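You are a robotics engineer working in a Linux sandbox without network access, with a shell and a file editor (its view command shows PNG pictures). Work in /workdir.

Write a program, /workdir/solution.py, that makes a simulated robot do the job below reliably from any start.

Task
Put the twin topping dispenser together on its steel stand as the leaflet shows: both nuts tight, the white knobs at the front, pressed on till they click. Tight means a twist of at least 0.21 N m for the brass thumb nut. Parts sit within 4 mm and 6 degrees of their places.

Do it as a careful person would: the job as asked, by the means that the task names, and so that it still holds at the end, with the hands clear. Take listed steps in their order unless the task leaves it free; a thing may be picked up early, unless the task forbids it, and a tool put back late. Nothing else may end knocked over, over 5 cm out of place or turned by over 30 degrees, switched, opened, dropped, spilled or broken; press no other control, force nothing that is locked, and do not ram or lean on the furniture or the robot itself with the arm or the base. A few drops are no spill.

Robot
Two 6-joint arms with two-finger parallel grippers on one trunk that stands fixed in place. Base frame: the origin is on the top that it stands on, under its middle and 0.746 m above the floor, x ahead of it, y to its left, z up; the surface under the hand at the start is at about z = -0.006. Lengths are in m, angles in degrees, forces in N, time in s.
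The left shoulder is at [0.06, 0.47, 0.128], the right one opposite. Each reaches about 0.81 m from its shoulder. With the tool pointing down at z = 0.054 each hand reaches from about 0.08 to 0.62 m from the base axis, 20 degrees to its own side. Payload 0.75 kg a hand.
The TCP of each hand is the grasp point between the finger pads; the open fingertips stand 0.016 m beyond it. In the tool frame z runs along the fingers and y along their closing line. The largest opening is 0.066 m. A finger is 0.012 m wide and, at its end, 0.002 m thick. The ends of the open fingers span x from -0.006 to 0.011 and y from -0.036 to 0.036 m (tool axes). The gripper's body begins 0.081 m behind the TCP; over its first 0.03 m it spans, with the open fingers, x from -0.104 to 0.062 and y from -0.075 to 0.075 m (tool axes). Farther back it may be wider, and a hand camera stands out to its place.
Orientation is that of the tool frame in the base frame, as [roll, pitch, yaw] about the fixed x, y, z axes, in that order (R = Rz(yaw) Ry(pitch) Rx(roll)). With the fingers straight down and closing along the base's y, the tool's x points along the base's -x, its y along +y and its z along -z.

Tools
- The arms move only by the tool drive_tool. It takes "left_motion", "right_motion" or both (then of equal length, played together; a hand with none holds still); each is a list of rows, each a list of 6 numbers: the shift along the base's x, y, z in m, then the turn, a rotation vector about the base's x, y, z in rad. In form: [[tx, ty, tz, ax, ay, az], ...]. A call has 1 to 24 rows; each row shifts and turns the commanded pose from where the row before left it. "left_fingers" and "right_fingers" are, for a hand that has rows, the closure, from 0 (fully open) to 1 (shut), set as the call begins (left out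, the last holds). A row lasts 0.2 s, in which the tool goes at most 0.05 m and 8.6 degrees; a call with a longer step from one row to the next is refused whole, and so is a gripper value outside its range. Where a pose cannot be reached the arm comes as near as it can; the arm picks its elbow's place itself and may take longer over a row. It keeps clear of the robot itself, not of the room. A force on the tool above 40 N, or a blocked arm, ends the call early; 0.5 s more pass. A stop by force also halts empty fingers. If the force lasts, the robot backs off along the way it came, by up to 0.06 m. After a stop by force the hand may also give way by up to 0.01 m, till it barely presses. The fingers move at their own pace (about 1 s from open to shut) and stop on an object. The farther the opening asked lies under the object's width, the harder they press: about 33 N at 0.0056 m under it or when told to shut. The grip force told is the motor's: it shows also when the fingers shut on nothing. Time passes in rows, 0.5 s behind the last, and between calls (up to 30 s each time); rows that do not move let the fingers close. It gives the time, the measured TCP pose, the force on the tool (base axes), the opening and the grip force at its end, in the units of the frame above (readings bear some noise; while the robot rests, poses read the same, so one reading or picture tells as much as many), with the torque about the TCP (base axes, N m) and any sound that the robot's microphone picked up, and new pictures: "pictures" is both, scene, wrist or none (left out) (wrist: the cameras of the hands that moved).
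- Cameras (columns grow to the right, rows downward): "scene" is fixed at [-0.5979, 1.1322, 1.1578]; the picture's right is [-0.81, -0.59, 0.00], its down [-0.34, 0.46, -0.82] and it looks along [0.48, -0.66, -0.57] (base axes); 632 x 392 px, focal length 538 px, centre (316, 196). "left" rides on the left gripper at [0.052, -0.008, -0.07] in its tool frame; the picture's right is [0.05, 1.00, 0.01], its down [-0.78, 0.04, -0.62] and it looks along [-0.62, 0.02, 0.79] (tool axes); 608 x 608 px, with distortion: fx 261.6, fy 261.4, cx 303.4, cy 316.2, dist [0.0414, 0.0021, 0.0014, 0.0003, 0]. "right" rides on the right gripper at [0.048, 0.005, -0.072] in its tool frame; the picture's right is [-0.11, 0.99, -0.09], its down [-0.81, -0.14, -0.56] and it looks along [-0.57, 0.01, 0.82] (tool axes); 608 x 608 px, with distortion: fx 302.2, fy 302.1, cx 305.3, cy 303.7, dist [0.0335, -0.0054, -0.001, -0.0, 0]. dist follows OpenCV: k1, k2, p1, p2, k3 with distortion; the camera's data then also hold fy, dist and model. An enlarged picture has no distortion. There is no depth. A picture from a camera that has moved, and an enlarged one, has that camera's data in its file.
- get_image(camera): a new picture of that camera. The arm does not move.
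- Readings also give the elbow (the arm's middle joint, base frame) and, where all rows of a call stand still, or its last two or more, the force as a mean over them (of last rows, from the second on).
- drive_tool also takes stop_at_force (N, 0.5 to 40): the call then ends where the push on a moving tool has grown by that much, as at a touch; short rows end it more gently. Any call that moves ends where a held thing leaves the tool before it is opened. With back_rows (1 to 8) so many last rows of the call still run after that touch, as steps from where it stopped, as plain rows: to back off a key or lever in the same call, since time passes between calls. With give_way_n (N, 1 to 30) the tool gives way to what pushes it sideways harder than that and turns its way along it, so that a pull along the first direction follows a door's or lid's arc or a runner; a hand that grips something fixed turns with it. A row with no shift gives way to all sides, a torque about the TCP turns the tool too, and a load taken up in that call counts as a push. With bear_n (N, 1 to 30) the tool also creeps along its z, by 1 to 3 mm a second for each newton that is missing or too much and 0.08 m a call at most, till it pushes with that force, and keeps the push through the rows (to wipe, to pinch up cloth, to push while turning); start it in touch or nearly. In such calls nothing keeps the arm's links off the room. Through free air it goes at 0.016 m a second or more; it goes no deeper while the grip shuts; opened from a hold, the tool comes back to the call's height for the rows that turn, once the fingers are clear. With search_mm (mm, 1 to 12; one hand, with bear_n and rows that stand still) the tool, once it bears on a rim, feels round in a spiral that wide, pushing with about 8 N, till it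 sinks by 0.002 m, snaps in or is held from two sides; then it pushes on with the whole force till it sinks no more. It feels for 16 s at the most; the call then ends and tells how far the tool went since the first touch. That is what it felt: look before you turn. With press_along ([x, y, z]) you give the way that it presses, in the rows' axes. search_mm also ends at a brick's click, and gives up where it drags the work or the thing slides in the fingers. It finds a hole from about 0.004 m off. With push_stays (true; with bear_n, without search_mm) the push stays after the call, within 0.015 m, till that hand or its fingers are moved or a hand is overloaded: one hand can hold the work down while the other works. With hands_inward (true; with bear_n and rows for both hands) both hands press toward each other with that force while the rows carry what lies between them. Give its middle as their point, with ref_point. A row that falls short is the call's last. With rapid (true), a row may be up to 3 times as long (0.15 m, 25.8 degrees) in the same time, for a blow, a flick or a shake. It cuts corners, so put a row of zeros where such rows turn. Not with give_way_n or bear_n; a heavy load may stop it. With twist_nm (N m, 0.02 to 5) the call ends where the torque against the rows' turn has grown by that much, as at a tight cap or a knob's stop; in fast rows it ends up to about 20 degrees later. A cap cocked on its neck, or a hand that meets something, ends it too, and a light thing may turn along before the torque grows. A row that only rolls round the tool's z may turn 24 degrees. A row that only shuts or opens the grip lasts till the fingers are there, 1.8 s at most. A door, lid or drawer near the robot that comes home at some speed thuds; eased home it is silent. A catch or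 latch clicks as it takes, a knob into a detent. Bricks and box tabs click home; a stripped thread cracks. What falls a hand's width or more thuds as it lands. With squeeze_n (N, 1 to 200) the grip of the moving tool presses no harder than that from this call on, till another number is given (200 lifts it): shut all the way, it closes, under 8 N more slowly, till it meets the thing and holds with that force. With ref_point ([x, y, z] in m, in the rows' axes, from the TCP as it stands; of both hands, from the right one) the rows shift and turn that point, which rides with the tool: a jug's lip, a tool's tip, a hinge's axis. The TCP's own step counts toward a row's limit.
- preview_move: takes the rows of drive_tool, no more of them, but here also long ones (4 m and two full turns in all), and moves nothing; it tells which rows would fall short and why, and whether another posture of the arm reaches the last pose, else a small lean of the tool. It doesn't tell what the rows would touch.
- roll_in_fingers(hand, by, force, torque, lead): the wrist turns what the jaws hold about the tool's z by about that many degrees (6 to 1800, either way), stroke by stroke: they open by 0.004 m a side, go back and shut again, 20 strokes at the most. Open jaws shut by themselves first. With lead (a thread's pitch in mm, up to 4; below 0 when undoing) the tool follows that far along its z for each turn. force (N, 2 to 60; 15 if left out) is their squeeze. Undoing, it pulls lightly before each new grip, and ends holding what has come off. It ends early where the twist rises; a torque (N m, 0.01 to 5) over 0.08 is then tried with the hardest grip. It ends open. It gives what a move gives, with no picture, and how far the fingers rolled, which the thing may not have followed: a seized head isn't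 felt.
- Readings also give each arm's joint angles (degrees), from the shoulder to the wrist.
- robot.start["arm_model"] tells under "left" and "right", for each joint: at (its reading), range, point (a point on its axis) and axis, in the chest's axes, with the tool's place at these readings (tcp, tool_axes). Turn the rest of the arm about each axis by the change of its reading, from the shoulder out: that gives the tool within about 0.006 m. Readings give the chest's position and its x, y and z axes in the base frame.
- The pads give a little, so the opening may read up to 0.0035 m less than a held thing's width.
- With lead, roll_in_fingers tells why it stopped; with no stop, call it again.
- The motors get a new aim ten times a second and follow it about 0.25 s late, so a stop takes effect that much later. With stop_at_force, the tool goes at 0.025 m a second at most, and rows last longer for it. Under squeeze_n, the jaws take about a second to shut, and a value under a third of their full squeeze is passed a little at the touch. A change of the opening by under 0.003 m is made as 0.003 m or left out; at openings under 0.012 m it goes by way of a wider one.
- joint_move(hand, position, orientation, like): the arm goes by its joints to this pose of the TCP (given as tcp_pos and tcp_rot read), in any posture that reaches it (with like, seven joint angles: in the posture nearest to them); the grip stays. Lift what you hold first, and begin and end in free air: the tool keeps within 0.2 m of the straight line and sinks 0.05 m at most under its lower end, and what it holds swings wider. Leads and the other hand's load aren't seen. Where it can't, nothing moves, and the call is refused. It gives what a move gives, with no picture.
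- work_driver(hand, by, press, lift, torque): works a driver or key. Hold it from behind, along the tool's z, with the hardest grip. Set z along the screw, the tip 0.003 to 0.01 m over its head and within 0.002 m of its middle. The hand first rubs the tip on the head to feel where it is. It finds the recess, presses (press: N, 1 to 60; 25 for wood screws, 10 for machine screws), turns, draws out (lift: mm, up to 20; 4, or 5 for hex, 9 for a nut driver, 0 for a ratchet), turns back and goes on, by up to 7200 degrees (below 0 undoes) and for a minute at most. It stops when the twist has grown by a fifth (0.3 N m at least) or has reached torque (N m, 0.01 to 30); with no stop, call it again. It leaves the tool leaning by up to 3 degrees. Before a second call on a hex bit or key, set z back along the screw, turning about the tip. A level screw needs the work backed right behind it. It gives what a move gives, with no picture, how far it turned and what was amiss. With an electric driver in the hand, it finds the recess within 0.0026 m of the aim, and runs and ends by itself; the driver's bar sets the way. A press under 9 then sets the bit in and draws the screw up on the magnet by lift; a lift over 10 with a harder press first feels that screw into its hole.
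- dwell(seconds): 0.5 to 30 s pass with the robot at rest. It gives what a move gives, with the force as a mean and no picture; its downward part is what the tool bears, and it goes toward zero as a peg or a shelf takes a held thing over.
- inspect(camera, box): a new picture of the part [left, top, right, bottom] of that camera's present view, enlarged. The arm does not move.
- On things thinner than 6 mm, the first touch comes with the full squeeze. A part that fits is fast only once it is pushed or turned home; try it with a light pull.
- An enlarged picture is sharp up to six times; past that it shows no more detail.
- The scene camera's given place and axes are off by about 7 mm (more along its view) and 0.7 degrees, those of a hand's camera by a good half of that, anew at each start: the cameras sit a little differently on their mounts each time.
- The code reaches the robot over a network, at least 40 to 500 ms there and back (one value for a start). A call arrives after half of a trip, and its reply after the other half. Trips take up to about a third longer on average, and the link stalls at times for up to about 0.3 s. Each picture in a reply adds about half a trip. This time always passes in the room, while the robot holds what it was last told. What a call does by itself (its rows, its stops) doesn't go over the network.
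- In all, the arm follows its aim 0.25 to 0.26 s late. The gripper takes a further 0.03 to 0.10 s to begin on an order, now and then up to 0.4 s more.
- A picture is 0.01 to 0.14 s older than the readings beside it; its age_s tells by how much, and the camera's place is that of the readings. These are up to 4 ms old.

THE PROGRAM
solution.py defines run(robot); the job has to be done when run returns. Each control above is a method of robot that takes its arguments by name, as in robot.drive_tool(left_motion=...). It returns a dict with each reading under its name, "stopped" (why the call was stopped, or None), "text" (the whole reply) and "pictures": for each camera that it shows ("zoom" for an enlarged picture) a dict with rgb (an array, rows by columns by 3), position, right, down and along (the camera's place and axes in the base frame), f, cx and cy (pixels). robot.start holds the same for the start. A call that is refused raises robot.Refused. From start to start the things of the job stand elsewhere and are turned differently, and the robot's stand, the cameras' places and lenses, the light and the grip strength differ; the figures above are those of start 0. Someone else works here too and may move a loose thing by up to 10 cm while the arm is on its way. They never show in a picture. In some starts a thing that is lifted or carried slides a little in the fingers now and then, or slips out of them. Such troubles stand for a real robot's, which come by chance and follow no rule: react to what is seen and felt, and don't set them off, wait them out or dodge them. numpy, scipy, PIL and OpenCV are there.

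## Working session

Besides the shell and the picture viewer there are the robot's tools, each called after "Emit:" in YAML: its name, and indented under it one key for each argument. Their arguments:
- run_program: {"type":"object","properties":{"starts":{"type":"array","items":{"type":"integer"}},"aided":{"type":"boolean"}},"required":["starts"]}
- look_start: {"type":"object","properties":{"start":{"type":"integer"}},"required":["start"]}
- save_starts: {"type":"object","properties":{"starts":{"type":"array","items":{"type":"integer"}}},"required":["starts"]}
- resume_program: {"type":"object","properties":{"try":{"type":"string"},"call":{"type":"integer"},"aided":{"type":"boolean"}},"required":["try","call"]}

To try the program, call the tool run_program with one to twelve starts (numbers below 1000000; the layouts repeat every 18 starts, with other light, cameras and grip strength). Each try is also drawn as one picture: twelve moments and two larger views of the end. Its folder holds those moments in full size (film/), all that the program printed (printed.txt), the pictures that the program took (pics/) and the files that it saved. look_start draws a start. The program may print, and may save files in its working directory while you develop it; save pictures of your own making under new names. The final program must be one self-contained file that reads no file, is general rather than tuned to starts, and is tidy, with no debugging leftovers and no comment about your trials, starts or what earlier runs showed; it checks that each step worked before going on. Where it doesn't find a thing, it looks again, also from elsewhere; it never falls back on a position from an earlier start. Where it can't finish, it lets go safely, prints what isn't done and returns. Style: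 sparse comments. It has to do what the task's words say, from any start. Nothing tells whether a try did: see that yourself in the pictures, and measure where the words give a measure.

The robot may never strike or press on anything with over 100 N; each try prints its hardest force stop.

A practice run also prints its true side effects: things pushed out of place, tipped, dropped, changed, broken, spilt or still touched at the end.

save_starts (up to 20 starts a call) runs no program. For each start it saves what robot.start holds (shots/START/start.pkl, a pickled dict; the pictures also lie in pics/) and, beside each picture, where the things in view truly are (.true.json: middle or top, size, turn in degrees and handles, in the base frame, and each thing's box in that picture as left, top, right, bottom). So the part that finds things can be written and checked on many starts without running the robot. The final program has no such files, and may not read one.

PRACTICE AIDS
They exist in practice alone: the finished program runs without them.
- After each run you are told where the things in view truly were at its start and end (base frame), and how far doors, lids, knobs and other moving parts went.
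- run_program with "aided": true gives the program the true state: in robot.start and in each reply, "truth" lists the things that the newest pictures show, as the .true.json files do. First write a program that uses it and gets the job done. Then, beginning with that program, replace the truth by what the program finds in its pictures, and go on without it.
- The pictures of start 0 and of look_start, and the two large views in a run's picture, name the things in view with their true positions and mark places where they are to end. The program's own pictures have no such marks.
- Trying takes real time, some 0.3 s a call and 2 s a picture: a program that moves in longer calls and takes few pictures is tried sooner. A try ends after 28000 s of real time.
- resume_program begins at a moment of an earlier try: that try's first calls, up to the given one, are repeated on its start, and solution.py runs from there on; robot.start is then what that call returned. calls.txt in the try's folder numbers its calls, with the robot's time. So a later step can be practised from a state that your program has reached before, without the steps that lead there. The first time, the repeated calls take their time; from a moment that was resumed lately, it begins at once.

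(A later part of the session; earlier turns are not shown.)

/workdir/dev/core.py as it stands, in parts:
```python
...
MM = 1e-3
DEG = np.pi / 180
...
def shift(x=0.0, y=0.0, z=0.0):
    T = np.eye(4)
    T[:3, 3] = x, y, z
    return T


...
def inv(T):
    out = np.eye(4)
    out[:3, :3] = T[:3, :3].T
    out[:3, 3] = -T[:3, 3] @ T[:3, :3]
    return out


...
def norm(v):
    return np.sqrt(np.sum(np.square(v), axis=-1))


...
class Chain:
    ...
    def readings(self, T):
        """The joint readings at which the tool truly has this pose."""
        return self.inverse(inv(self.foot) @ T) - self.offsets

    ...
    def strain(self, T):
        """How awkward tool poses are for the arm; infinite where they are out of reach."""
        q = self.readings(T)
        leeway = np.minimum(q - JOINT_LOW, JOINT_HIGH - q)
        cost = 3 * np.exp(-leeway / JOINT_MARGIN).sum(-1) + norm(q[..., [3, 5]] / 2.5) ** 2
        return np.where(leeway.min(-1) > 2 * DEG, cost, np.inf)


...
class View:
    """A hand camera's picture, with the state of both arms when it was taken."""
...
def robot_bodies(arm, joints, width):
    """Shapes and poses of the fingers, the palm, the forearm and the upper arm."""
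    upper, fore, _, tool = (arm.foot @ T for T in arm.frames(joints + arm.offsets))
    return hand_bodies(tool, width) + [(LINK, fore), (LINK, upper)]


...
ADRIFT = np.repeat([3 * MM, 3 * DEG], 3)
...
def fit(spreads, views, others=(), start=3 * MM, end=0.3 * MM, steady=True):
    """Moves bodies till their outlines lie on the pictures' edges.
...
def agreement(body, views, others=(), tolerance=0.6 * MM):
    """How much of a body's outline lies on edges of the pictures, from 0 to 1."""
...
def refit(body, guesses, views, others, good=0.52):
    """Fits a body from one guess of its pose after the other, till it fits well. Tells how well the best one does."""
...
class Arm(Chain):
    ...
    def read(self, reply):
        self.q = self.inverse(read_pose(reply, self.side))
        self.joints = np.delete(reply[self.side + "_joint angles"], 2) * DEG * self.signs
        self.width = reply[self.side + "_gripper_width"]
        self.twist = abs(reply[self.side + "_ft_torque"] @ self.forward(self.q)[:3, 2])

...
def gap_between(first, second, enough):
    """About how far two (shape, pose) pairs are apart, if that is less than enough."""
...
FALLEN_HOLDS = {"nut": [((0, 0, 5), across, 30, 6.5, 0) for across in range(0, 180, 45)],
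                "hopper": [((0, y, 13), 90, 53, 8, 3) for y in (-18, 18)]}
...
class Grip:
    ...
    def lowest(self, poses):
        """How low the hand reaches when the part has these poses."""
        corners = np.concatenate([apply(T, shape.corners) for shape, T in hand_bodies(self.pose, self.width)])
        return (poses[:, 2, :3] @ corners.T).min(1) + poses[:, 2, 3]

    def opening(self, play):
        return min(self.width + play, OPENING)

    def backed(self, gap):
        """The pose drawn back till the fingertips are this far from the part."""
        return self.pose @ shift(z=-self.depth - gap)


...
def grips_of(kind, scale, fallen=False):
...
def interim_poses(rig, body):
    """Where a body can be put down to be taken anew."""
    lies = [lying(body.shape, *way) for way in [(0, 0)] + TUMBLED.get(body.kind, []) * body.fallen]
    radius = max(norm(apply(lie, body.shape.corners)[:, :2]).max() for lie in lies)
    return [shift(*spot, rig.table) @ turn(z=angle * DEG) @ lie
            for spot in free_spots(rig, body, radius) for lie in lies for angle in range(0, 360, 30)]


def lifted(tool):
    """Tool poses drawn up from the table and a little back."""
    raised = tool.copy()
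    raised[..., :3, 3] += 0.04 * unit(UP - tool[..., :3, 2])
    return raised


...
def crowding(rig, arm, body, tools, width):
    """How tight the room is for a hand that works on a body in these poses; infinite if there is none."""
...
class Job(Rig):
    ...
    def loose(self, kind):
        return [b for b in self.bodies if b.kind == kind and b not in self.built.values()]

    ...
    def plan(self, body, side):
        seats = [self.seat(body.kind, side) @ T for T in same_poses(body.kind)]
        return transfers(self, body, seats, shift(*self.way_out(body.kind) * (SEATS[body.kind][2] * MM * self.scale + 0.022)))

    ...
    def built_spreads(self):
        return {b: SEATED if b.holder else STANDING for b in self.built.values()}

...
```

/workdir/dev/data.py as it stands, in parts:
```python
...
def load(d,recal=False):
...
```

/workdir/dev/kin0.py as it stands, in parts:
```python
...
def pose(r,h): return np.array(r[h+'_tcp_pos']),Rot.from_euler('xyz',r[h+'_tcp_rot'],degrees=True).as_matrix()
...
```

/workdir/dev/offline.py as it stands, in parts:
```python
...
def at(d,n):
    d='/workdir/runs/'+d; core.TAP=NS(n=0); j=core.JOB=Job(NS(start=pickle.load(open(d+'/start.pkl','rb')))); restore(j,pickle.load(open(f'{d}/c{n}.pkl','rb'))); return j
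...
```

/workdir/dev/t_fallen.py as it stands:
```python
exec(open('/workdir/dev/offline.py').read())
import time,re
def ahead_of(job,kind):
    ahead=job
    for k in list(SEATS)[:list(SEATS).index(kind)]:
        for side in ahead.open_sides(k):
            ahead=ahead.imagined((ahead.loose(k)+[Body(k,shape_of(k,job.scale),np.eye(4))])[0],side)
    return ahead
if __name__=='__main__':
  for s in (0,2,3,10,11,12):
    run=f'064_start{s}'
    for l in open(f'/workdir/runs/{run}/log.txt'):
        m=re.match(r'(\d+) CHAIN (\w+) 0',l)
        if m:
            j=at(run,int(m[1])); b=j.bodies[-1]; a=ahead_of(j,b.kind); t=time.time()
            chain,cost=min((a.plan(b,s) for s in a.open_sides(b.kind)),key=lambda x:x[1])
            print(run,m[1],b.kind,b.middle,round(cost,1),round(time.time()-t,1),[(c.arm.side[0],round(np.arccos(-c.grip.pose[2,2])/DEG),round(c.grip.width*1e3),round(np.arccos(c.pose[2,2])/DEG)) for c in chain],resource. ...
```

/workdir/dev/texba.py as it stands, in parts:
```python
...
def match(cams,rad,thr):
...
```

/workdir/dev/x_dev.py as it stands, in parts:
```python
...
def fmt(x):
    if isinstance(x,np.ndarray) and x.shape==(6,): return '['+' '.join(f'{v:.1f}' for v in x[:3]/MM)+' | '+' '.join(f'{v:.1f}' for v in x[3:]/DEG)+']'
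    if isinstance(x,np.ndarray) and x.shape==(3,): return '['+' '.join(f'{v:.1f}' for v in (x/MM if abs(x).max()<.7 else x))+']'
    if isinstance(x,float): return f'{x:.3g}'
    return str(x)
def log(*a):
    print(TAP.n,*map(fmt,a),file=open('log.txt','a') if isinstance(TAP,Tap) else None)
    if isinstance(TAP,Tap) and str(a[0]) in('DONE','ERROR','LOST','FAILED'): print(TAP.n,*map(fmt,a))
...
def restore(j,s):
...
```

```bash
cd /workdir && for s in 10 2 11 12; do echo "--- $s"; grep "==\|FAILED\|  >\|search\|push" runs/065_start$s/log.txt | cut -c1-130 | sed 's/\[-\?[0-9]*\.0,.*//; s/array//g' | tr '\n' ';' ; echo; done
```

```text
--- 10
37 == dish 0 right 0 lean 10 0.0567 ;42 FAILED a dish has been moved;70 search 4 [(([ 0.02, -0.31, -0.  ]), ([ 0., -0.,  1.]), 0.5479111036082064)];70 == dish 0 right 1 lean 30 0.0567 ;91 == dish 0 right 0 lean 10 0.0567 ;129 == bridge 0 right 0 lean 20 0.0567 ;181 == nut 1 left 0 lean 0 0.0304 ;197 FAILED a nut was DROPPED;230 search 4 [(([0.27, 0.25, 0.01]), ([-0., -0., -1.]), 0.586400010044367)];230 == nut 1 left 2 lean 135 0.0304 ;249 == nut 1 left 1 lean 45 0.0304 ;254 FAILED a nut has been moved;288 search 4 [(([0.43, 0.31, 0.01]), ([-1.,  0., -0.]), 0.5284281141655954)];288 == nut 1 left 1 lean 45 0.0304 ;306 == nut 1 left 0 lean 1.21e-06 0.0304 ;433   > drive_tool stopped in row 3 (left hand): the torque grew by the amount asked; the commanded pose is now the measured one;442   > drive_tool stopped in row 7 (left hand): the torque grew by the amount asked; the commanded pose is now the measured one;448   > drive_tool stopped in row 7 (left hand): the torque grew by the amount asked; the commanded pose is now the measured one;454 == nut -1 right 0 lean 0 0.0304 ;468   > drive_tool stopped in row 5 (right hand): the held thing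 left the tool; the commanded pose is now the measured one;468 FAILED a nut slipped out of the fingers;497 search 4 [(([ 0.2 , -0.17,  0.01]), ([-0., -0., -1.]), 0.6311490936907416)];497 == nut -1 right 2 lean 135 0.0304 ;519 == nut -1 right 1 lean 45 0.0304 ;540 == nut -1 right 0 lean 0 0.0304 ;666   > drive_tool stopped in row 7 (right hand): the torque grew by the amount asked; the commanded pose is now the measured one;675   > drive_tool stopped in row 4 (right hand): the torque grew by the amount asked; the commanded pose is now the measured one;684   > drive_tool stopped in row 5 (right hand): the torque grew by the amount asked; the commanded pose is now the measured one;690 == chute 1 left 0 lean 10 0.0466 ;704 FAILED a chute was DROPPED;737 search 4 [];754 search 4 [(([0.25, 0.43, 0.01]), ([0.  , 0.9 , 0.45]), 0.47197529801412325)];754 == chute 1 left 0 lean 30 0.0466 ;798 == chute -1 right 0 lean 10 0.0466 ;845 == wheel 1 left 0 lean 10 0.0246 ;906 == wheel -1 right 0 lean 40 0.0246 ;973 == hopper 1 left 0 lean 40 0.0567 ;1052 == hopper -1 right 0 lean 40 0.0567 ;1110 == knob 1 left 0 lean 50 0.0348 ;1116 == knob 1 left 0 lean 50 0.0348 ;1133 FAILED a knob was DROPPED;1166 search 4 [(([0.26, 0.27, 0.01]), ([-1.,  0., -0.]), 0.5245506772965637)];1166 == knob 1 left 0 lean 60 0.0348 ;1171 == knob 1 left 1 lean 45 0.0348 ;1193 == knob 1 left 0 lean 40 0.0348 ;1231 push 9 19 [-43.5 1.2 53.2];1232 push 11 19 [-42.6 1.3 55.2];1233 push 13 19 [-42.3 2.4 55.1];1234   > drive_tool heard: snap;1234 push 14.5 19 [-40.4 2.9 57.2];1243 == knob -1 left 1 lean 0 0.0348 ;1270 == knob -1 right 0 lean 40 0.0348 ;1314 push 9 18.8 [-45.1 -2.0 51.1];1315 push 11 18.8 [-44.6 -2.9 53.0];1316 push 13 18.8 [-43.9 -1.8 53.1];1317   > drive_tool heard: snap;1317 push 14.5 18.8 [-42.7 -1.5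 53.6];1326 == lid 1 left 0 lean 40 0.0121 ;1368 == lid -1 right 0 lean 30 0.0375 ;
--- 2
37 == dish 0 right 0 lean 10 0.0555 ;78 == bridge 0 left 0 lean 10 0.0555 ;123 == nut -1 right 0 lean 0 0.0297 ;136 FAILED a nut was DROPPED;170 search 4 [(([ 0.32, -0.19,  0.01]), ([-0.,  0., -1.]), 0.6194531677374666)];170 == nut -1 right 2 lean 135 0.0297 ;197 == nut -1 right 1 lean 45 0.0297 ;216 == nut -1 right 0 lean 0 0.0297 ;367   > drive_tool stopped in row 7 (right hand): the torque grew by the amount asked; the commanded pose is now the measured one;375   > drive_tool stopped in row 4 (right hand): the torque grew by the amount asked; the commanded pose is now the measured one;384   > drive_tool stopped in row 4 (right hand): the torque grew by the amount asked; the commanded pose is now the measured one;390 == nut 1 left 0 lean 0 0.0297 ;532   > drive_tool stopped in row 7 (left hand): the torque grew by the amount asked; the commanded pose is now the measured one;546   > drive_tool stopped in row 7 (left hand): the torque grew by the amount asked; the commanded pose is now the measured one;552 == chute -1 right 0 lean 0 0.0456 ;593 == chute 1 left 0 lean 10 0.0456 ;639 == wheel -1 right 0 lean 0 0.0241 ;684 == wheel 1 left 0 lean 10 0.0241 ;723 == hopper -1 right 0 lean 40 0.0555 ;740 FAILED a hopper was DROPPED;785 search 8 [(([ 0.44, -0.06,  0.02]), ([ 0.  ,  1.  , -0.03]), 0.5348823682887482)];785 == hopper -1 right 0 lean 60 0.0525 ;826 == hopper 1 left 0 lean 30 0.0555 ;872 == knob -1 left 1 lean 10 0.0341 ;890 FAILED a knob was DROPPED;919 search 4 [(([0.05, 0.24, 0.01]), ([-0., -0.,  1.]), 0.5547301407358242)];919 == knob -1 left 1 lean 10 0.0341 ;944 == knob -1 right 0 lean 50 0.0341 ;986 push 9 19.9 [-44.4 -0.2 52.0];987 push 11 19.9 [-43.1 -0.5 53.7];988 push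 13 19.9 [-42.4 -0.4 54.3];989   > drive_tool heard: snap;989 push 14.5 19.9 [-40.1 -0.5 56.2];998 == knob 1 left 0 lean 40 0.0341 ;1003 == knob 1 left 1 lean 30 0.0341 ;1024 == knob 1 left 0 lean 40 0.0341 ;1058 push 9 18.2 [-43.8 0.7 52.7];1059 push 11 18.2 [-43.0 0.8 54.2];1060   > drive_tool heard: snap;1060 push 13 18.2 [-41.1 0.8 55.5];1069 == lid -1 right 0 lean 40 0.0119 ;1113 == lid 1 left 0 lean 40 0.0119 ;
--- 11
37 == dish 0 right 0 lean 20 0.0596 ;178 == bridge 0 left 0 lean 10 0.0596 ;229 == nut -1 right 0 lean 0 0.0319 ;241 FAILED a nut was DROPPED;276 search 4 [(([ 0.2 , -0.09,  0.01]), ([-0.,  0., -1.]), 0.6340305060482085)];276 == nut -1 right 2 lean 135 0.0319 ;293 == nut -1 right 1 lean 45 0.0319 ;315 == nut -1 right 0 lean 1.21e-06 0.0319 ;444   > drive_tool stopped in row 4 (right hand): the torque grew by the amount asked; the commanded pose is now the measured one;453   > drive_tool stopped in row 7 (right hand): the torque grew by the amount asked; the commanded pose is now the measured one;459   > drive_tool stopped in row 7 (right hand): the torque grew by the amount asked; the commanded pose is now the measured one;465 == nut 1 left 0 lean 0 0.0319 ;576   > drive_tool stopped in row 6 (left hand): the torque grew by the amount asked; the commanded pose is now the measured one;581   > drive_tool stopped in row 7 (left hand): the torque grew by the amount asked; the commanded pose is now the measured one;586   > drive_tool stopped in row 7 (left hand): the torque grew by the amount asked; the commanded pose is now the measured one;592 == chute -1 right 0 lean 40 0.049 ;610 FAILED a chute was DROPPED;645 search 4 [(([ 0.22, -0.31,  0.03]), ([ 0.,  1., -0.]), 0.5516617510446946)];645 == chute -1 right 0 lean 45 0.049 ;686 == chute 1 left 0 lean 10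 0.0596 ;732 == wheel -1 right 0 lean 10 0.0259 ;840 == wheel 1 left 0 lean 10 0.0259 ;886 == hopper -1 right 0 lean 60 0.0596 ;906 FAILED a hopper was DROPPED;935 search 4 [(([ 0.55,  0.07, -0.  ]), ([0., 0., 1.]), 0.6504521426858842)];935 == hopper -1 right 0 lean 60 0.0596 ;979 == hopper 1 left 0 lean 20 0.0596 ;1034 == knob -1 left 0 lean 50 0.0366 ;1051 FAILED a knob was DROPPED;1083 search 4 [(([0.24, 0.4 , 0.02]), ([-0., -0.,  1.]), 0.6691328923325136)];1083 == knob -1 left 0 lean 50 0.0366 ;1123 push 9 16.5 [-41.4 0.5 55.6];1124   > drive_tool heard: snap;1124 push 11 16.5 [-39.8 1.2 57.0];1133 == knob 1 left 0 lean 40 0.0366 ;1176 push 9 21.3 [-44.1 1.0 52.5];1177 push 11 21.3 [-42.9 2.1 54.0];1178   > drive_tool heard: snap;1178 push 13 21.3 [-41.2 2.1 54.9];1187 == lid -1 right 1 lean 0 0.0394 ;1210 == lid -1 left 0 lean 40 0.0394 ;1276 == lid 1 left 0 lean 20 0.0394 ;
--- 12
37 == dish 0 right 0 lean 0 0.0524 ;77 == bridge 0 right 0 lean 20 0.0524 ;95 FAILED a bridge was DROPPED;126 search 4 [(([0.23, 0.03, 0.01]), ([-0., -0.,  1.]), 0.6693324297821525)];126 == bridge 0 right 0 lean 20 0.0524 ;176 == nut 1 left 0 lean 0 0.0281 ;320   > drive_tool stopped in row 7 (left hand): the torque grew by the amount asked; the commanded pose is now the measured one;338   > drive_tool stopped in row 3 (left hand): the torque grew by the amount asked; the commanded pose is now the measured one;352   > drive_tool stopped in row 3 (left hand): the torque grew by the amount asked; the commanded pose is now the measured one;369   > drive_tool stopped in row 4 (left hand): the torque grew by the amount asked; the commanded pose is now the measured one;375 == nut -1 right 1 lean 30 0.0281 ;400 == nut -1 right 0 lean 0 0.0281 ;568   > drive_tool stopped in row 7 (right hand): the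 torque grew by the amount asked; the commanded pose is now the measured one;573   > drive_tool stopped in row 7 (right hand): the torque grew by the amount asked; the commanded pose is now the measured one;579 == chute -1 left 0 lean 40 0.0431 ;597 FAILED a chute was DROPPED;630 search 4 [(([0.43, 0.17, 0.01]), ([-0.  ,  0.92,  0.38]), 0.46169403896015376)];630 == chute -1 left 1 lean 75 0.0431 ;647 == chute -1 left 0 lean 45 0.0431 ;688 == chute 1 left 0 lean 20 0.0431 ;739 == wheel 1 left 0 lean 10 0.0228 ;752 FAILED a wheel was DROPPED;783 search 4 [(([0.47, 0.31, 0.02]), ([-0., -0.,  1.]), 0.6277356818375059)];783 == wheel 1 left 0 lean 10 0.0228 ;826 == wheel -1 right 0 lean 0 0.0228 ;863 == hopper 1 left 0 lean 40 0.0524 ;905 == hopper -1 right 0 lean 30 0.0524 ;959 == knob 1 left 0 lean 50 0.0322 ;998 push 9 19 [-44.0 4.2 55.0];999 push 11 19 [-42.8 3.7 56.0];1000 push 13 19 [-42.4 4.1 56.3];1001 push 14.5 19 [-41.0 4.4 58.5];1002   > drive_tool heard: snap;1002 push 16 19 [-38.8 4.5 59.1];1011 == knob -1 left 1 lean 20 0.0244 ;1043 == knob -1 right 0 lean 40 0.0322 ;1082 push 9 18.7 [-42.3 0.4 56.7];1083 push 11 18.7 [-42.2 0.2 56.4];1084 push 13 18.7 [-41.7 -0.3 56.0];1085   > drive_tool heard: snap;1085 push 14.5 18.7 [-40.5 -0.1 57.1];1094 == lid 1 left 0 lean 30 0.0347 ;1136 == lid -1 right 0 lean 20 0.0347 ;
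```

```bash
cd /workdir && awk '($1>=50 && $1<=178) || ($1>=745 && $1<=840)' runs/065_start11/log.txt | grep " at \|trim\|seated" | cut -c1-150; echo; awk '$1>=300 && $1<=375' runs/065_start12/log.txt | grep "stroke" | cut -c1-150
```

```text
61 at [-2.9 -2.5 6.7 | -1.1 -0.5 0.2] 4.67 8.75
67 trim 4 [0.2 -1.6 -0.3] [-0.7 -1.1 0.7 | -0.1 0.0 -0.1]
72 at [0.7 2.0 3.1 | 1.4 -0.1 -0.3] 0.841 5.4
79 trim 4 [0.4 -0.1 -0.1] [-0.4 -1.1 -6.9 | -0.5 0.1 -0.0]
84 at [-1.5 2.5 7.7 | -0.4 0.3 0.1] 6.91 8.42
87 trim 0 [-0.1 0.3 -0.0] [0.4 0.8 4.0 | 0.2 -0.2 -0.0]
92 at [0.0 1.4 2.4 | -1.9 0.1 0.4] -0.595 5.49
97 trim 2 [0.4 0.3 0.1] [0.6 0.0 0.5 | 0.1 -0.0 0.1]
110 at [-0.7 1.2 2.0 | -1.9 -0.3 0.4] -1.04 5.07
117 trim 4 [-1.1 -1.0 -0.2] [-1.4 -0.3 -0.8 | 0.2 0.4 -0.1]
122 at [-0.9 1.6 3.4 | -1.3 -0.2 0.6] 1.27 5.55
125 trim 0 [0.1 0.1 -0.0] [0.4 0.4 4.1 | 0.4 -0.2 -0.0]
130 at [2.4 -5.2 2.6 | -1.8 -0.1 -0.1] -0.253 5.48
137 trim 4 [-0.6 1.4 0.3] [0.4 1.2 0.8 | 0.4 -0.2 0.0]
142 at [-0.8 1.8 2.9 | -1.3 1.4 0.7] 0.497 5.22
149 trim 4 [-0.3 0.1 0.2] [-0.3 -0.0 -1.0 | 0.2 -0.1 0.1]
162 at [1.0 -1.0 3.5 | -1.1 -1.5 -0.2] 0.909 6.13
169 trim 4 [0.8 -0.2 0.0] [0.6 -0.4 1.1 | 0.1 0.1 0.1]
174 at [-1.8 1.7 0.6 | 0.1 2.3 0.5] -1.19 2.39
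178 seated [-1.0 1.5 0.3 | -0.3 -0.1 0.3] 0.723
754 at [2.4 -0.7 31.6 | -0.4 -0.1 -0.7] 31.4 31.8
756 trim 0 [-0.3 -0.4 -0.0] [-0.4 -0.1 -1.0 | 0.0 0.3 -0.0]
760 at [0.1 0.9 26.2 | 0.1 0.1 0.0] 26.1 26.3
764 trim 1 [0.1 -0.2 -0.0] [-0.2 -0.3 1.3 | 0.1 -0.1 -0.1]
768 at [-1.9 0.5 24.5 | 0.2 0.4 -0.3] 24.2 24.7
772 trim 1 [-0.4 0.0 0.1] [-0.5 -0.0 2.9 | 0.1 -0.3 0.2]
776 at [-0.8 -0.9 22.1 | -0.4 0.2 0.9] 21.8 22.4
783 trim 4 [0.6 -0.3 -0.1] [0.2 -0.7 1.8 | 0.0 0.0 -0.2]
794 at [2.2 0.3 22.4 | 0.4 0.2 -0.5] 22.2 22.6
801 trim 4 [-0.8 1.1 -0.1] [0.1 1.1 -0.7 | 0.5 -0.1 -0.2]
805 at [-2.0 -0.0 21.7 | -0.1 0.3 -0.1] 21.6 21.9
809 at [-2.7 -2.1 15.3 | 2.2 8.0 2.0] 10.9 19.7
813 at [-4.6 -0.9 16.7 | 1.6 3.8 0.9] 14.4 19
816 trim 0 [-0.1 -0.1 0.0] [-0.3 -0.3 2.9 | 0.2 -0.1 0.0]
828 at [0.3 -0.9 17.7 | -0.7 0.6 -0.1] 17.2 18.2
832 at [-1.2 -0.6 6.4 | 0.3 -0.3 0.4] 6.16 6.61
836 at [1.3 -0.3 0.4 | 0.3 -0.1 -0.1] 0.2 0.509
840 seated [0.9 0.7 0.1 | 14.5 -0.1 -0.1] 0.723

308 stroke False False 1.87e+03 [382.2 90.8 126.5] 157 0.0274
320 stroke False True 2.19e+03 [382.0 90.9 123.6] 140 0.0269
331 stroke True False 2.49e+03 [382.3 90.8 126.1] -3.76 0.0256
338 stroke False True 2.54e+03 [382.7 91.0 124.3] -155 0.027
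345 stroke True False 2.54e+03 [382.9 90.7 126.4] -20.1 0.0272
352 stroke False True 2.58e+03 [382.7 90.7 125.8] -155 0.0269
360 stroke True True 2.59e+03 [382.8 90.6 125.9] -41.2 0.0261
369 stroke True True 2.61e+03 [382.8 90.3 126.2] -33.5 0.0266
```

```bash
cd /workdir/dev && cat > /tmp/a.py <<'E'
exec(open('/workdir/dev/t_fallen.py').read().replace('__main__','x'))
FALLEN_HOLDS['chute']=[((0,0,10),90,30,8,3),((0,0,10),0,36,8,3)]
for run,n in (('065_start3',742),('064_start11',293)):
    j=at(run,n); b=[b for b in j.loose('chute') if b.fallen][0]; a=ahead_of(j,b.kind); print(run,b.pose[:3].round(2).tolist())
    chain,cost=a.plan(b,1); print(cost,[(c.arm.side[0],round(np.arccos(-c.grip.pose[2,2])/DEG),round(c.grip.width*1e3),round(np.arccos(c.pose[2,2])/DEG)) for c in chain])
    P=np.array(interim_poses(a,b)); print(len(P))
    for arm in j.arms:
        for g in grips_of(b.kind,j.scale,True):
            T=b.pose@g.pose; s=[float(arm.strain(x)) for x in (T,lifted(T),b.pose@g.backed(.03))]
            if max(s)<np.inf and g.lowest(b.pose[None])[0]>j.table:
                q=arm.readings(T); R=robot_bodies(arm,q,g.opening(.012))
                G=sorted((round(gap_between(r,(o.shape,o.placed),.02)*1e3),i,o.kind) for i,r in enumerate(R[:4]) for o in a.bodies if o is not b)
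                print(arm.side,round(np.arccos(-g.pose[2,2])/DEG),round(g.width*1e3),np.round(s,1),[x for x in G if x[0]<6][:3],crowding(a,arm,b,[T],g.opening(.012)))
E
python3 /tmp/a.py
```

```text
065_start3 [[0.73, 0.3, -0.61, 0.51], [-0.68, 0.31, -0.66, 0.01], [-0.01, 0.9, 0.44, 0.01]]
inf []
864
right 45 50 [0.5 0.5 0.3] [(-1, 2, 'bridge'), (-1, 2, 'chute'), (3, 0, 'bridge')] inf
right 30 50 [0.3 0.2 0.2] [(-4, 2, 'bridge'), (-1, 2, 'chute'), (2, 0, 'chute')] inf
064_start11 [[0.74, -0.26, 0.62, 0.62], [0.67, 0.29, -0.69, 0.09], [0.0, 0.92, 0.38, 0.01]]
inf []
864
left 120 49 [2.4 2.  2.2] [(-2, 0, 'hopper'), (-1, 2, 'hopper'), (3, 2, 'hopper')] inf
left 105 49 [3.9 3.  1.9] [(-1, 0, 'hopper'), (-1, 2, 'hopper')] inf
left 105 49 [2.6 1.4 0.5] [(-2, 2, 'hopper'), (-1, 1, 'hopper')] inf
left 120 49 [1.6 1.2 1.6] [(-2, 1, 'hopper'), (-2, 2, 'hopper')] inf
left 135 49 [3.2 2.8 2.4] [(-1, 1, 'hopper'), (-1, 2, 'hopper'), (0, 3, 'hopper')] inf
left 120 32 [2.8 2.4 2.5] [(-1, 0, 'hopper'), (-1, 1, 'hopper'), (-1, 2, 'hopper')] inf
left 105 32 [2.  1.8 1.5] [(-2, 0, 'hopper'), (-1, 1, 'hopper'), (-1, 2, 'hopper')] inf
left 105 32 [0.7 0.5 0.3] [(-1, 1, 'hopper'), (-1, 2, 'hopper'), (0, 0, 'hopper')] inf
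left 120 32 [2.2 1.8 2.2] [(-1, 0, 'hopper'), (-1, 1, 'hopper'), (-1, 2, 'hopper')] inf
```

```bash
cd /workdir && python3 - <<'E'
import glob,re,collections
A=collections.defaultdict(list)
for f in sorted(glob.glob('runs/0[36][0-9]_start*/log.txt')):
    kind=None;n=0
    for l in open(f):
        m=re.match(r'\d+ == (\w+) (-?\d) (\w+)',l)
        if m: kind=m[1];n=0;arm=m[3]
        if re.match(r'\d+ at ',l): n+=1; last=l
        if ' seated ' in l and kind and n:
            A[kind].append(n)
            if kind=='dish': print(f.split('/')[1],arm,n,l.strip()[:60])
            kind=None
for k,v in A.items(): print(k,sorted(collections.Counter(v).items()))
E
python3 -c "
import cv2;im=cv2.imread('/workdir/runs/065_start11/v110_measure.jpg');print(im.shape);import numpy as np
cv2.imwrite('/tmp/m.png',np.vstack([im[:,:1216],im[:,1216:2432]]))"
```

```text
031_start3 right 2 67 seated [1.4 0.2 -1.8 | -0.0 -1.5 -0.2] 0.502
031_start6 right 2 70 seated [-1.0 0.1 -1.8 | -0.2 -0.3 0.1] 0.467
033_start0 right 2 71 seated [-1.0 1.1 -1.3 | -0.1 -0.1 0.1] 0.688
033_start1 right 2 70 seated [-0.5 -0.8 -1.4 | 0.2 -0.2 0.2] 0.62
033_start4 left 2 90 seated [-0.1 -0.8 -0.7 | 0.2 0.0 0.4] 0.678
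033_start5 right 2 90 seated [-0.0 1.1 -1.0 | -0.1 -0.2 -0.3] 0.681
033_start7 right 2 67 seated [0.8 0.2 -0.2 | -0.2 -0.6 -0.8] 0.621
033_start8 right 2 159 seated [0.1 1.3 -1.0 | -0.2 -0.4 -0.3] 0.672
037_start10 right 6 119 seated [-0.4 1.5 -0.7 | -0.4 -0.3 -0.0] 0.693 0.635
037_start11 right 2 72 seated [1.0 3.1 0.8 | -1.0 -2.4 -1.0] 0.646 0.6
037_start12 right 4 87 seated [0.7 -0.1 0.6 | -0.2 -1.3 -0.3] 0.656 0.615
037_start4 left 2 109 seated [-0.4 0.8 -0.4 | 0.1 1.5 0.1] 0.634 0.596
037_start8 right 2 137 seated [0.7 1.0 -1.7 | -0.1 -0.8 0.2] 0.693 0.676
037_start9 right 2 83 seated [0.3 1.2 -0.8 | -0.1 -0.8 -0.2] 0.575 0.562
060_start13 right 2 68 seated [-1.0 0.9 -0.3 | -0.4 -0.0 0.1] 0.613
060_start15 right 7 129 seated [0.3 -1.2 -0.4 | -0.0 -0.5 -0.0] 0.627
060_start16 right 6 116 seated [-0.7 1.0 -0.5 | -0.2 -0.2 -0.2] 0.609
060_start17 right 3 101 seated [1.0 -4.3 -0.6 | 0.2 -0.0 -0.0] 0.663
060_start6 right 2 67 seated [0.5 1.7 0.2 | 0.1 -2.6 0.3] 0.583
063_start14 right 2 101 seated [0.7 1.3 -1.1 | 0.4 0.8 0.2] 0.604
065_start10 right 2 129 seated [1.5 1.7 -0.3 | -0.2 -0.2 -0.2] 0.667
065_start11 right 10 178 seated [-1.0 1.5 0.3 | -0.3 -0.1 0.3] 0.723
065_start12 right 2 77 seated [0.9 0.9 -0.3 | -0.4 -0.7 -0.4] 0.685
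065_start2 right 2 78 seated [0.4 -0.6 -0.3 | -0.2 -0.3 0.0] 0.657
065_start3 right 2 79 seated [0.3 0.4 0.6 | -0.2 -3.2 -0.2] 0.703
lid [(2, 12), (3, 15), (4, 2), (5, 1), (6, 2), (8, 1)]
dish [(2, 19), (3, 1), (4, 1), (6, 2), (7, 1), (10, 1)]
bridge [(3, 18), (4, 5), (5, 2)]
nut [(2, 41), (3, 4), (4, 1), (5, 1)]
chute [(3, 6), (4, 31), (5, 6), (6, 2)]
wheel [(3, 12), (4, 23), (5, 3), (6, 1), (8, 1), (9, 1), (11, 1)]
hopper [(2, 1), (3, 18), (4, 7), (5, 5), (6, 3), (7, 2), (8, 3), (12, 1)]
(608, 3040, 3)
```

View /tmp/m.png

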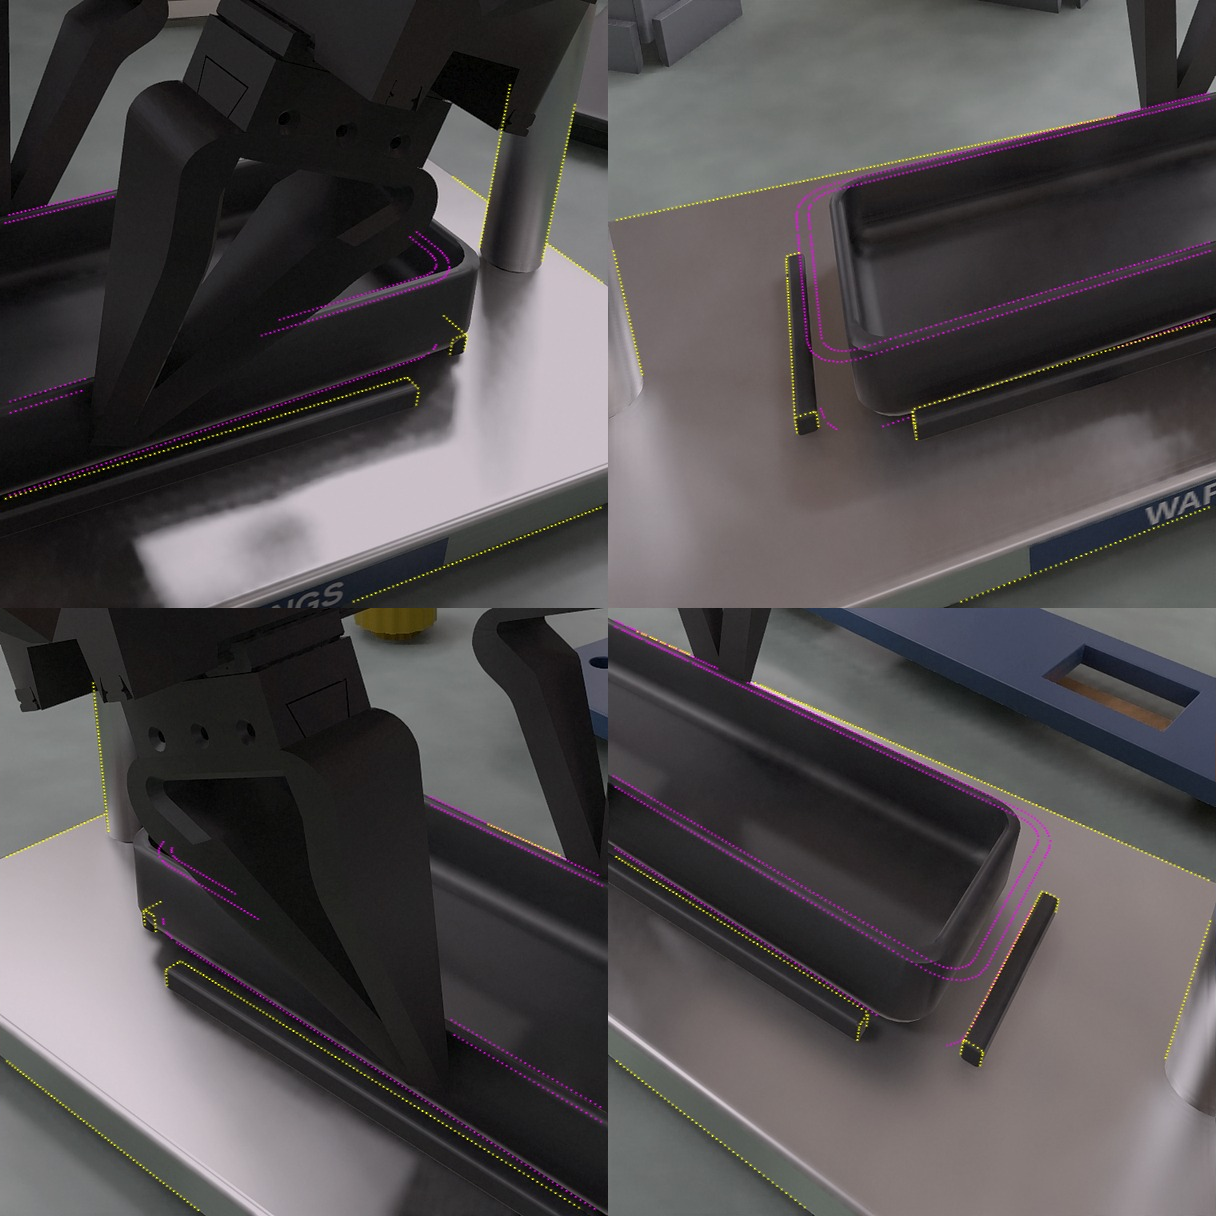

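```bash
cd /workdir/dev && cat > t_minima.py <<'E'
exec(open('/workdir/dev/offline.py').read())
import time,re
core.log=lambda *a:None
tot=collections.Counter()
for run in sys.argv[1:]:
    for f in sorted(glob.glob(f'/workdir/runs/{run}/v*_measure.pkl')):
        n=int(re.findall(r'/v(\d+)',f)[0])
        s,raw,ids=pickle.load(open(f,'rb')); core.TAP=NS(n=0); j=core.JOB=Job(NS(start=pickle.load(open(f'/workdir/runs/{run}/start.pkl','rb')))); restore(j,s); A={a.side:a for a in j.arms}
        V=[View(p,A[h],j.arms,r) for p,h,r in raw]; b=j.bodies[ids[0]]
        if len(V)<3 or b.kind in('nut',): continue
        fit({**j.built_spreads(),b:ADRIFT},V,j.bodies,1.5*MM,.25*MM,steady=False)
        p0=b.pose; a0=agreement(b,V,j.bodies,.8*MM); tot[b.kind]+=1
        t=time.time(); a1=refit(b,[p0@shift(*d*MM) for d in np.array([(0,7,0),(0,-7,0),(5,0,0),(-5,0,0),(0,0,5),(0,0,-5)])],V,j.bodies,1)
        d=inv(p0)@b.pose
        if norm(d[:3,3])>1.5*MM and a1>a0-.01: print(run,n,b.kind,len(V),round(a0,2),round(a1,2),fmt(d[:3,3]),round(time.time()-t,1),flush=True)
print(tot)
E
(timeout 560 python3 t_minima.py 065_start11 060_start15 060_start16 060_start17 > /tmp/o1 2>&1 &) ; timeout 560 python3 t_minima.py 065_start10 065_start12 060_start13 060_start6 063_start14 > /tmp/o2 2>&1; sleep 5; cat /tmp/o1 /tmp/o2
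```

```text
065_start11 84 dish 3 0.7 0.73 [0.1 -3.7 0.1] 2.6
065_start11 92 dish 3 0.68 0.73 [0.2 -6.5 0.2] 1.4
065_start11 110 dish 5 0.64 0.71 [0.0 -7.9 0.0] 4.0
065_start11 122 dish 3 0.67 0.71 [0.5 -8.1 0.5] 1.5
065_start11 130 dish 3 0.68 0.72 [0.2 -3.6 0.2] 1.3
065_start11 142 dish 3 0.65 0.68 [0.3 -4.8 0.3] 2.3
065_start11 162 dish 5 0.67 0.72 [0.0 -2.8 0.1] 3.6
065_start11 174 dish 3 0.69 0.7 [0.1 -3.3 0.2] 2.3
Counter({'dish': 26, 'bridge': 14, 'wheel': 10, 'hopper': 9, 'chute': 9, 'lid': 7, 'knob': 6})
Counter({'bridge': 18, 'hopper': 14, 'chute': 12, 'wheel': 12, 'dish': 10, 'knob': 10, 'lid': 10})
```

```bash
cd /workdir && wc -l src/* && cat build.py && cat dev/go.sh
```

```text
   177 src/10_geom.py
   147 src/20_views.py
   116 src/30_shapes.py
    98 src/32_parts.py
    32 src/35_robot.py
   180 src/40_fit.py
   238 src/45_find.py
   376 src/60_motion.py
   226 src/65_plan.py
   615 src/70_job.py
  2205 total
import glob,sys,os,re
os.chdir('/workdir')
src='\n\n'.join(open(f).read() for f in sorted(glob.glob('src/*.py')))
open('dev/core.py','w').write(src)
final=''.join(l for l in src.splitlines(True) if not re.match(r'\s*(log\(|show\(|checkpoint\(|before = body\.)',l))
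open('dev/final.py','w').write(final)
if len(sys.argv)>1:
    open('solution.py','w').write(final if sys.argv[1]=='final' else src+'\n\n'+'\n\n'.join(open(f).read() for f in sys.argv[1:]))
#!/bin/bash
# go.sh [run call]
cd /workdir; if [ -n "$1" ]; then sed -i "1s/.*/RESUME=('$1',$2)/" dev/x_full.py; else sed -i "1s/.*/RESUME=None/" dev/x_full.py; fi
python3 build.py dev/x_dev.py dev/x_full.py && python3 -m pyflakes dev/core.py 2>/dev/null | grep -v "'log'\|'show'\|'checkpoint'"; python3 -c "import ast;ast.parse(open('solution.py').read())"
```

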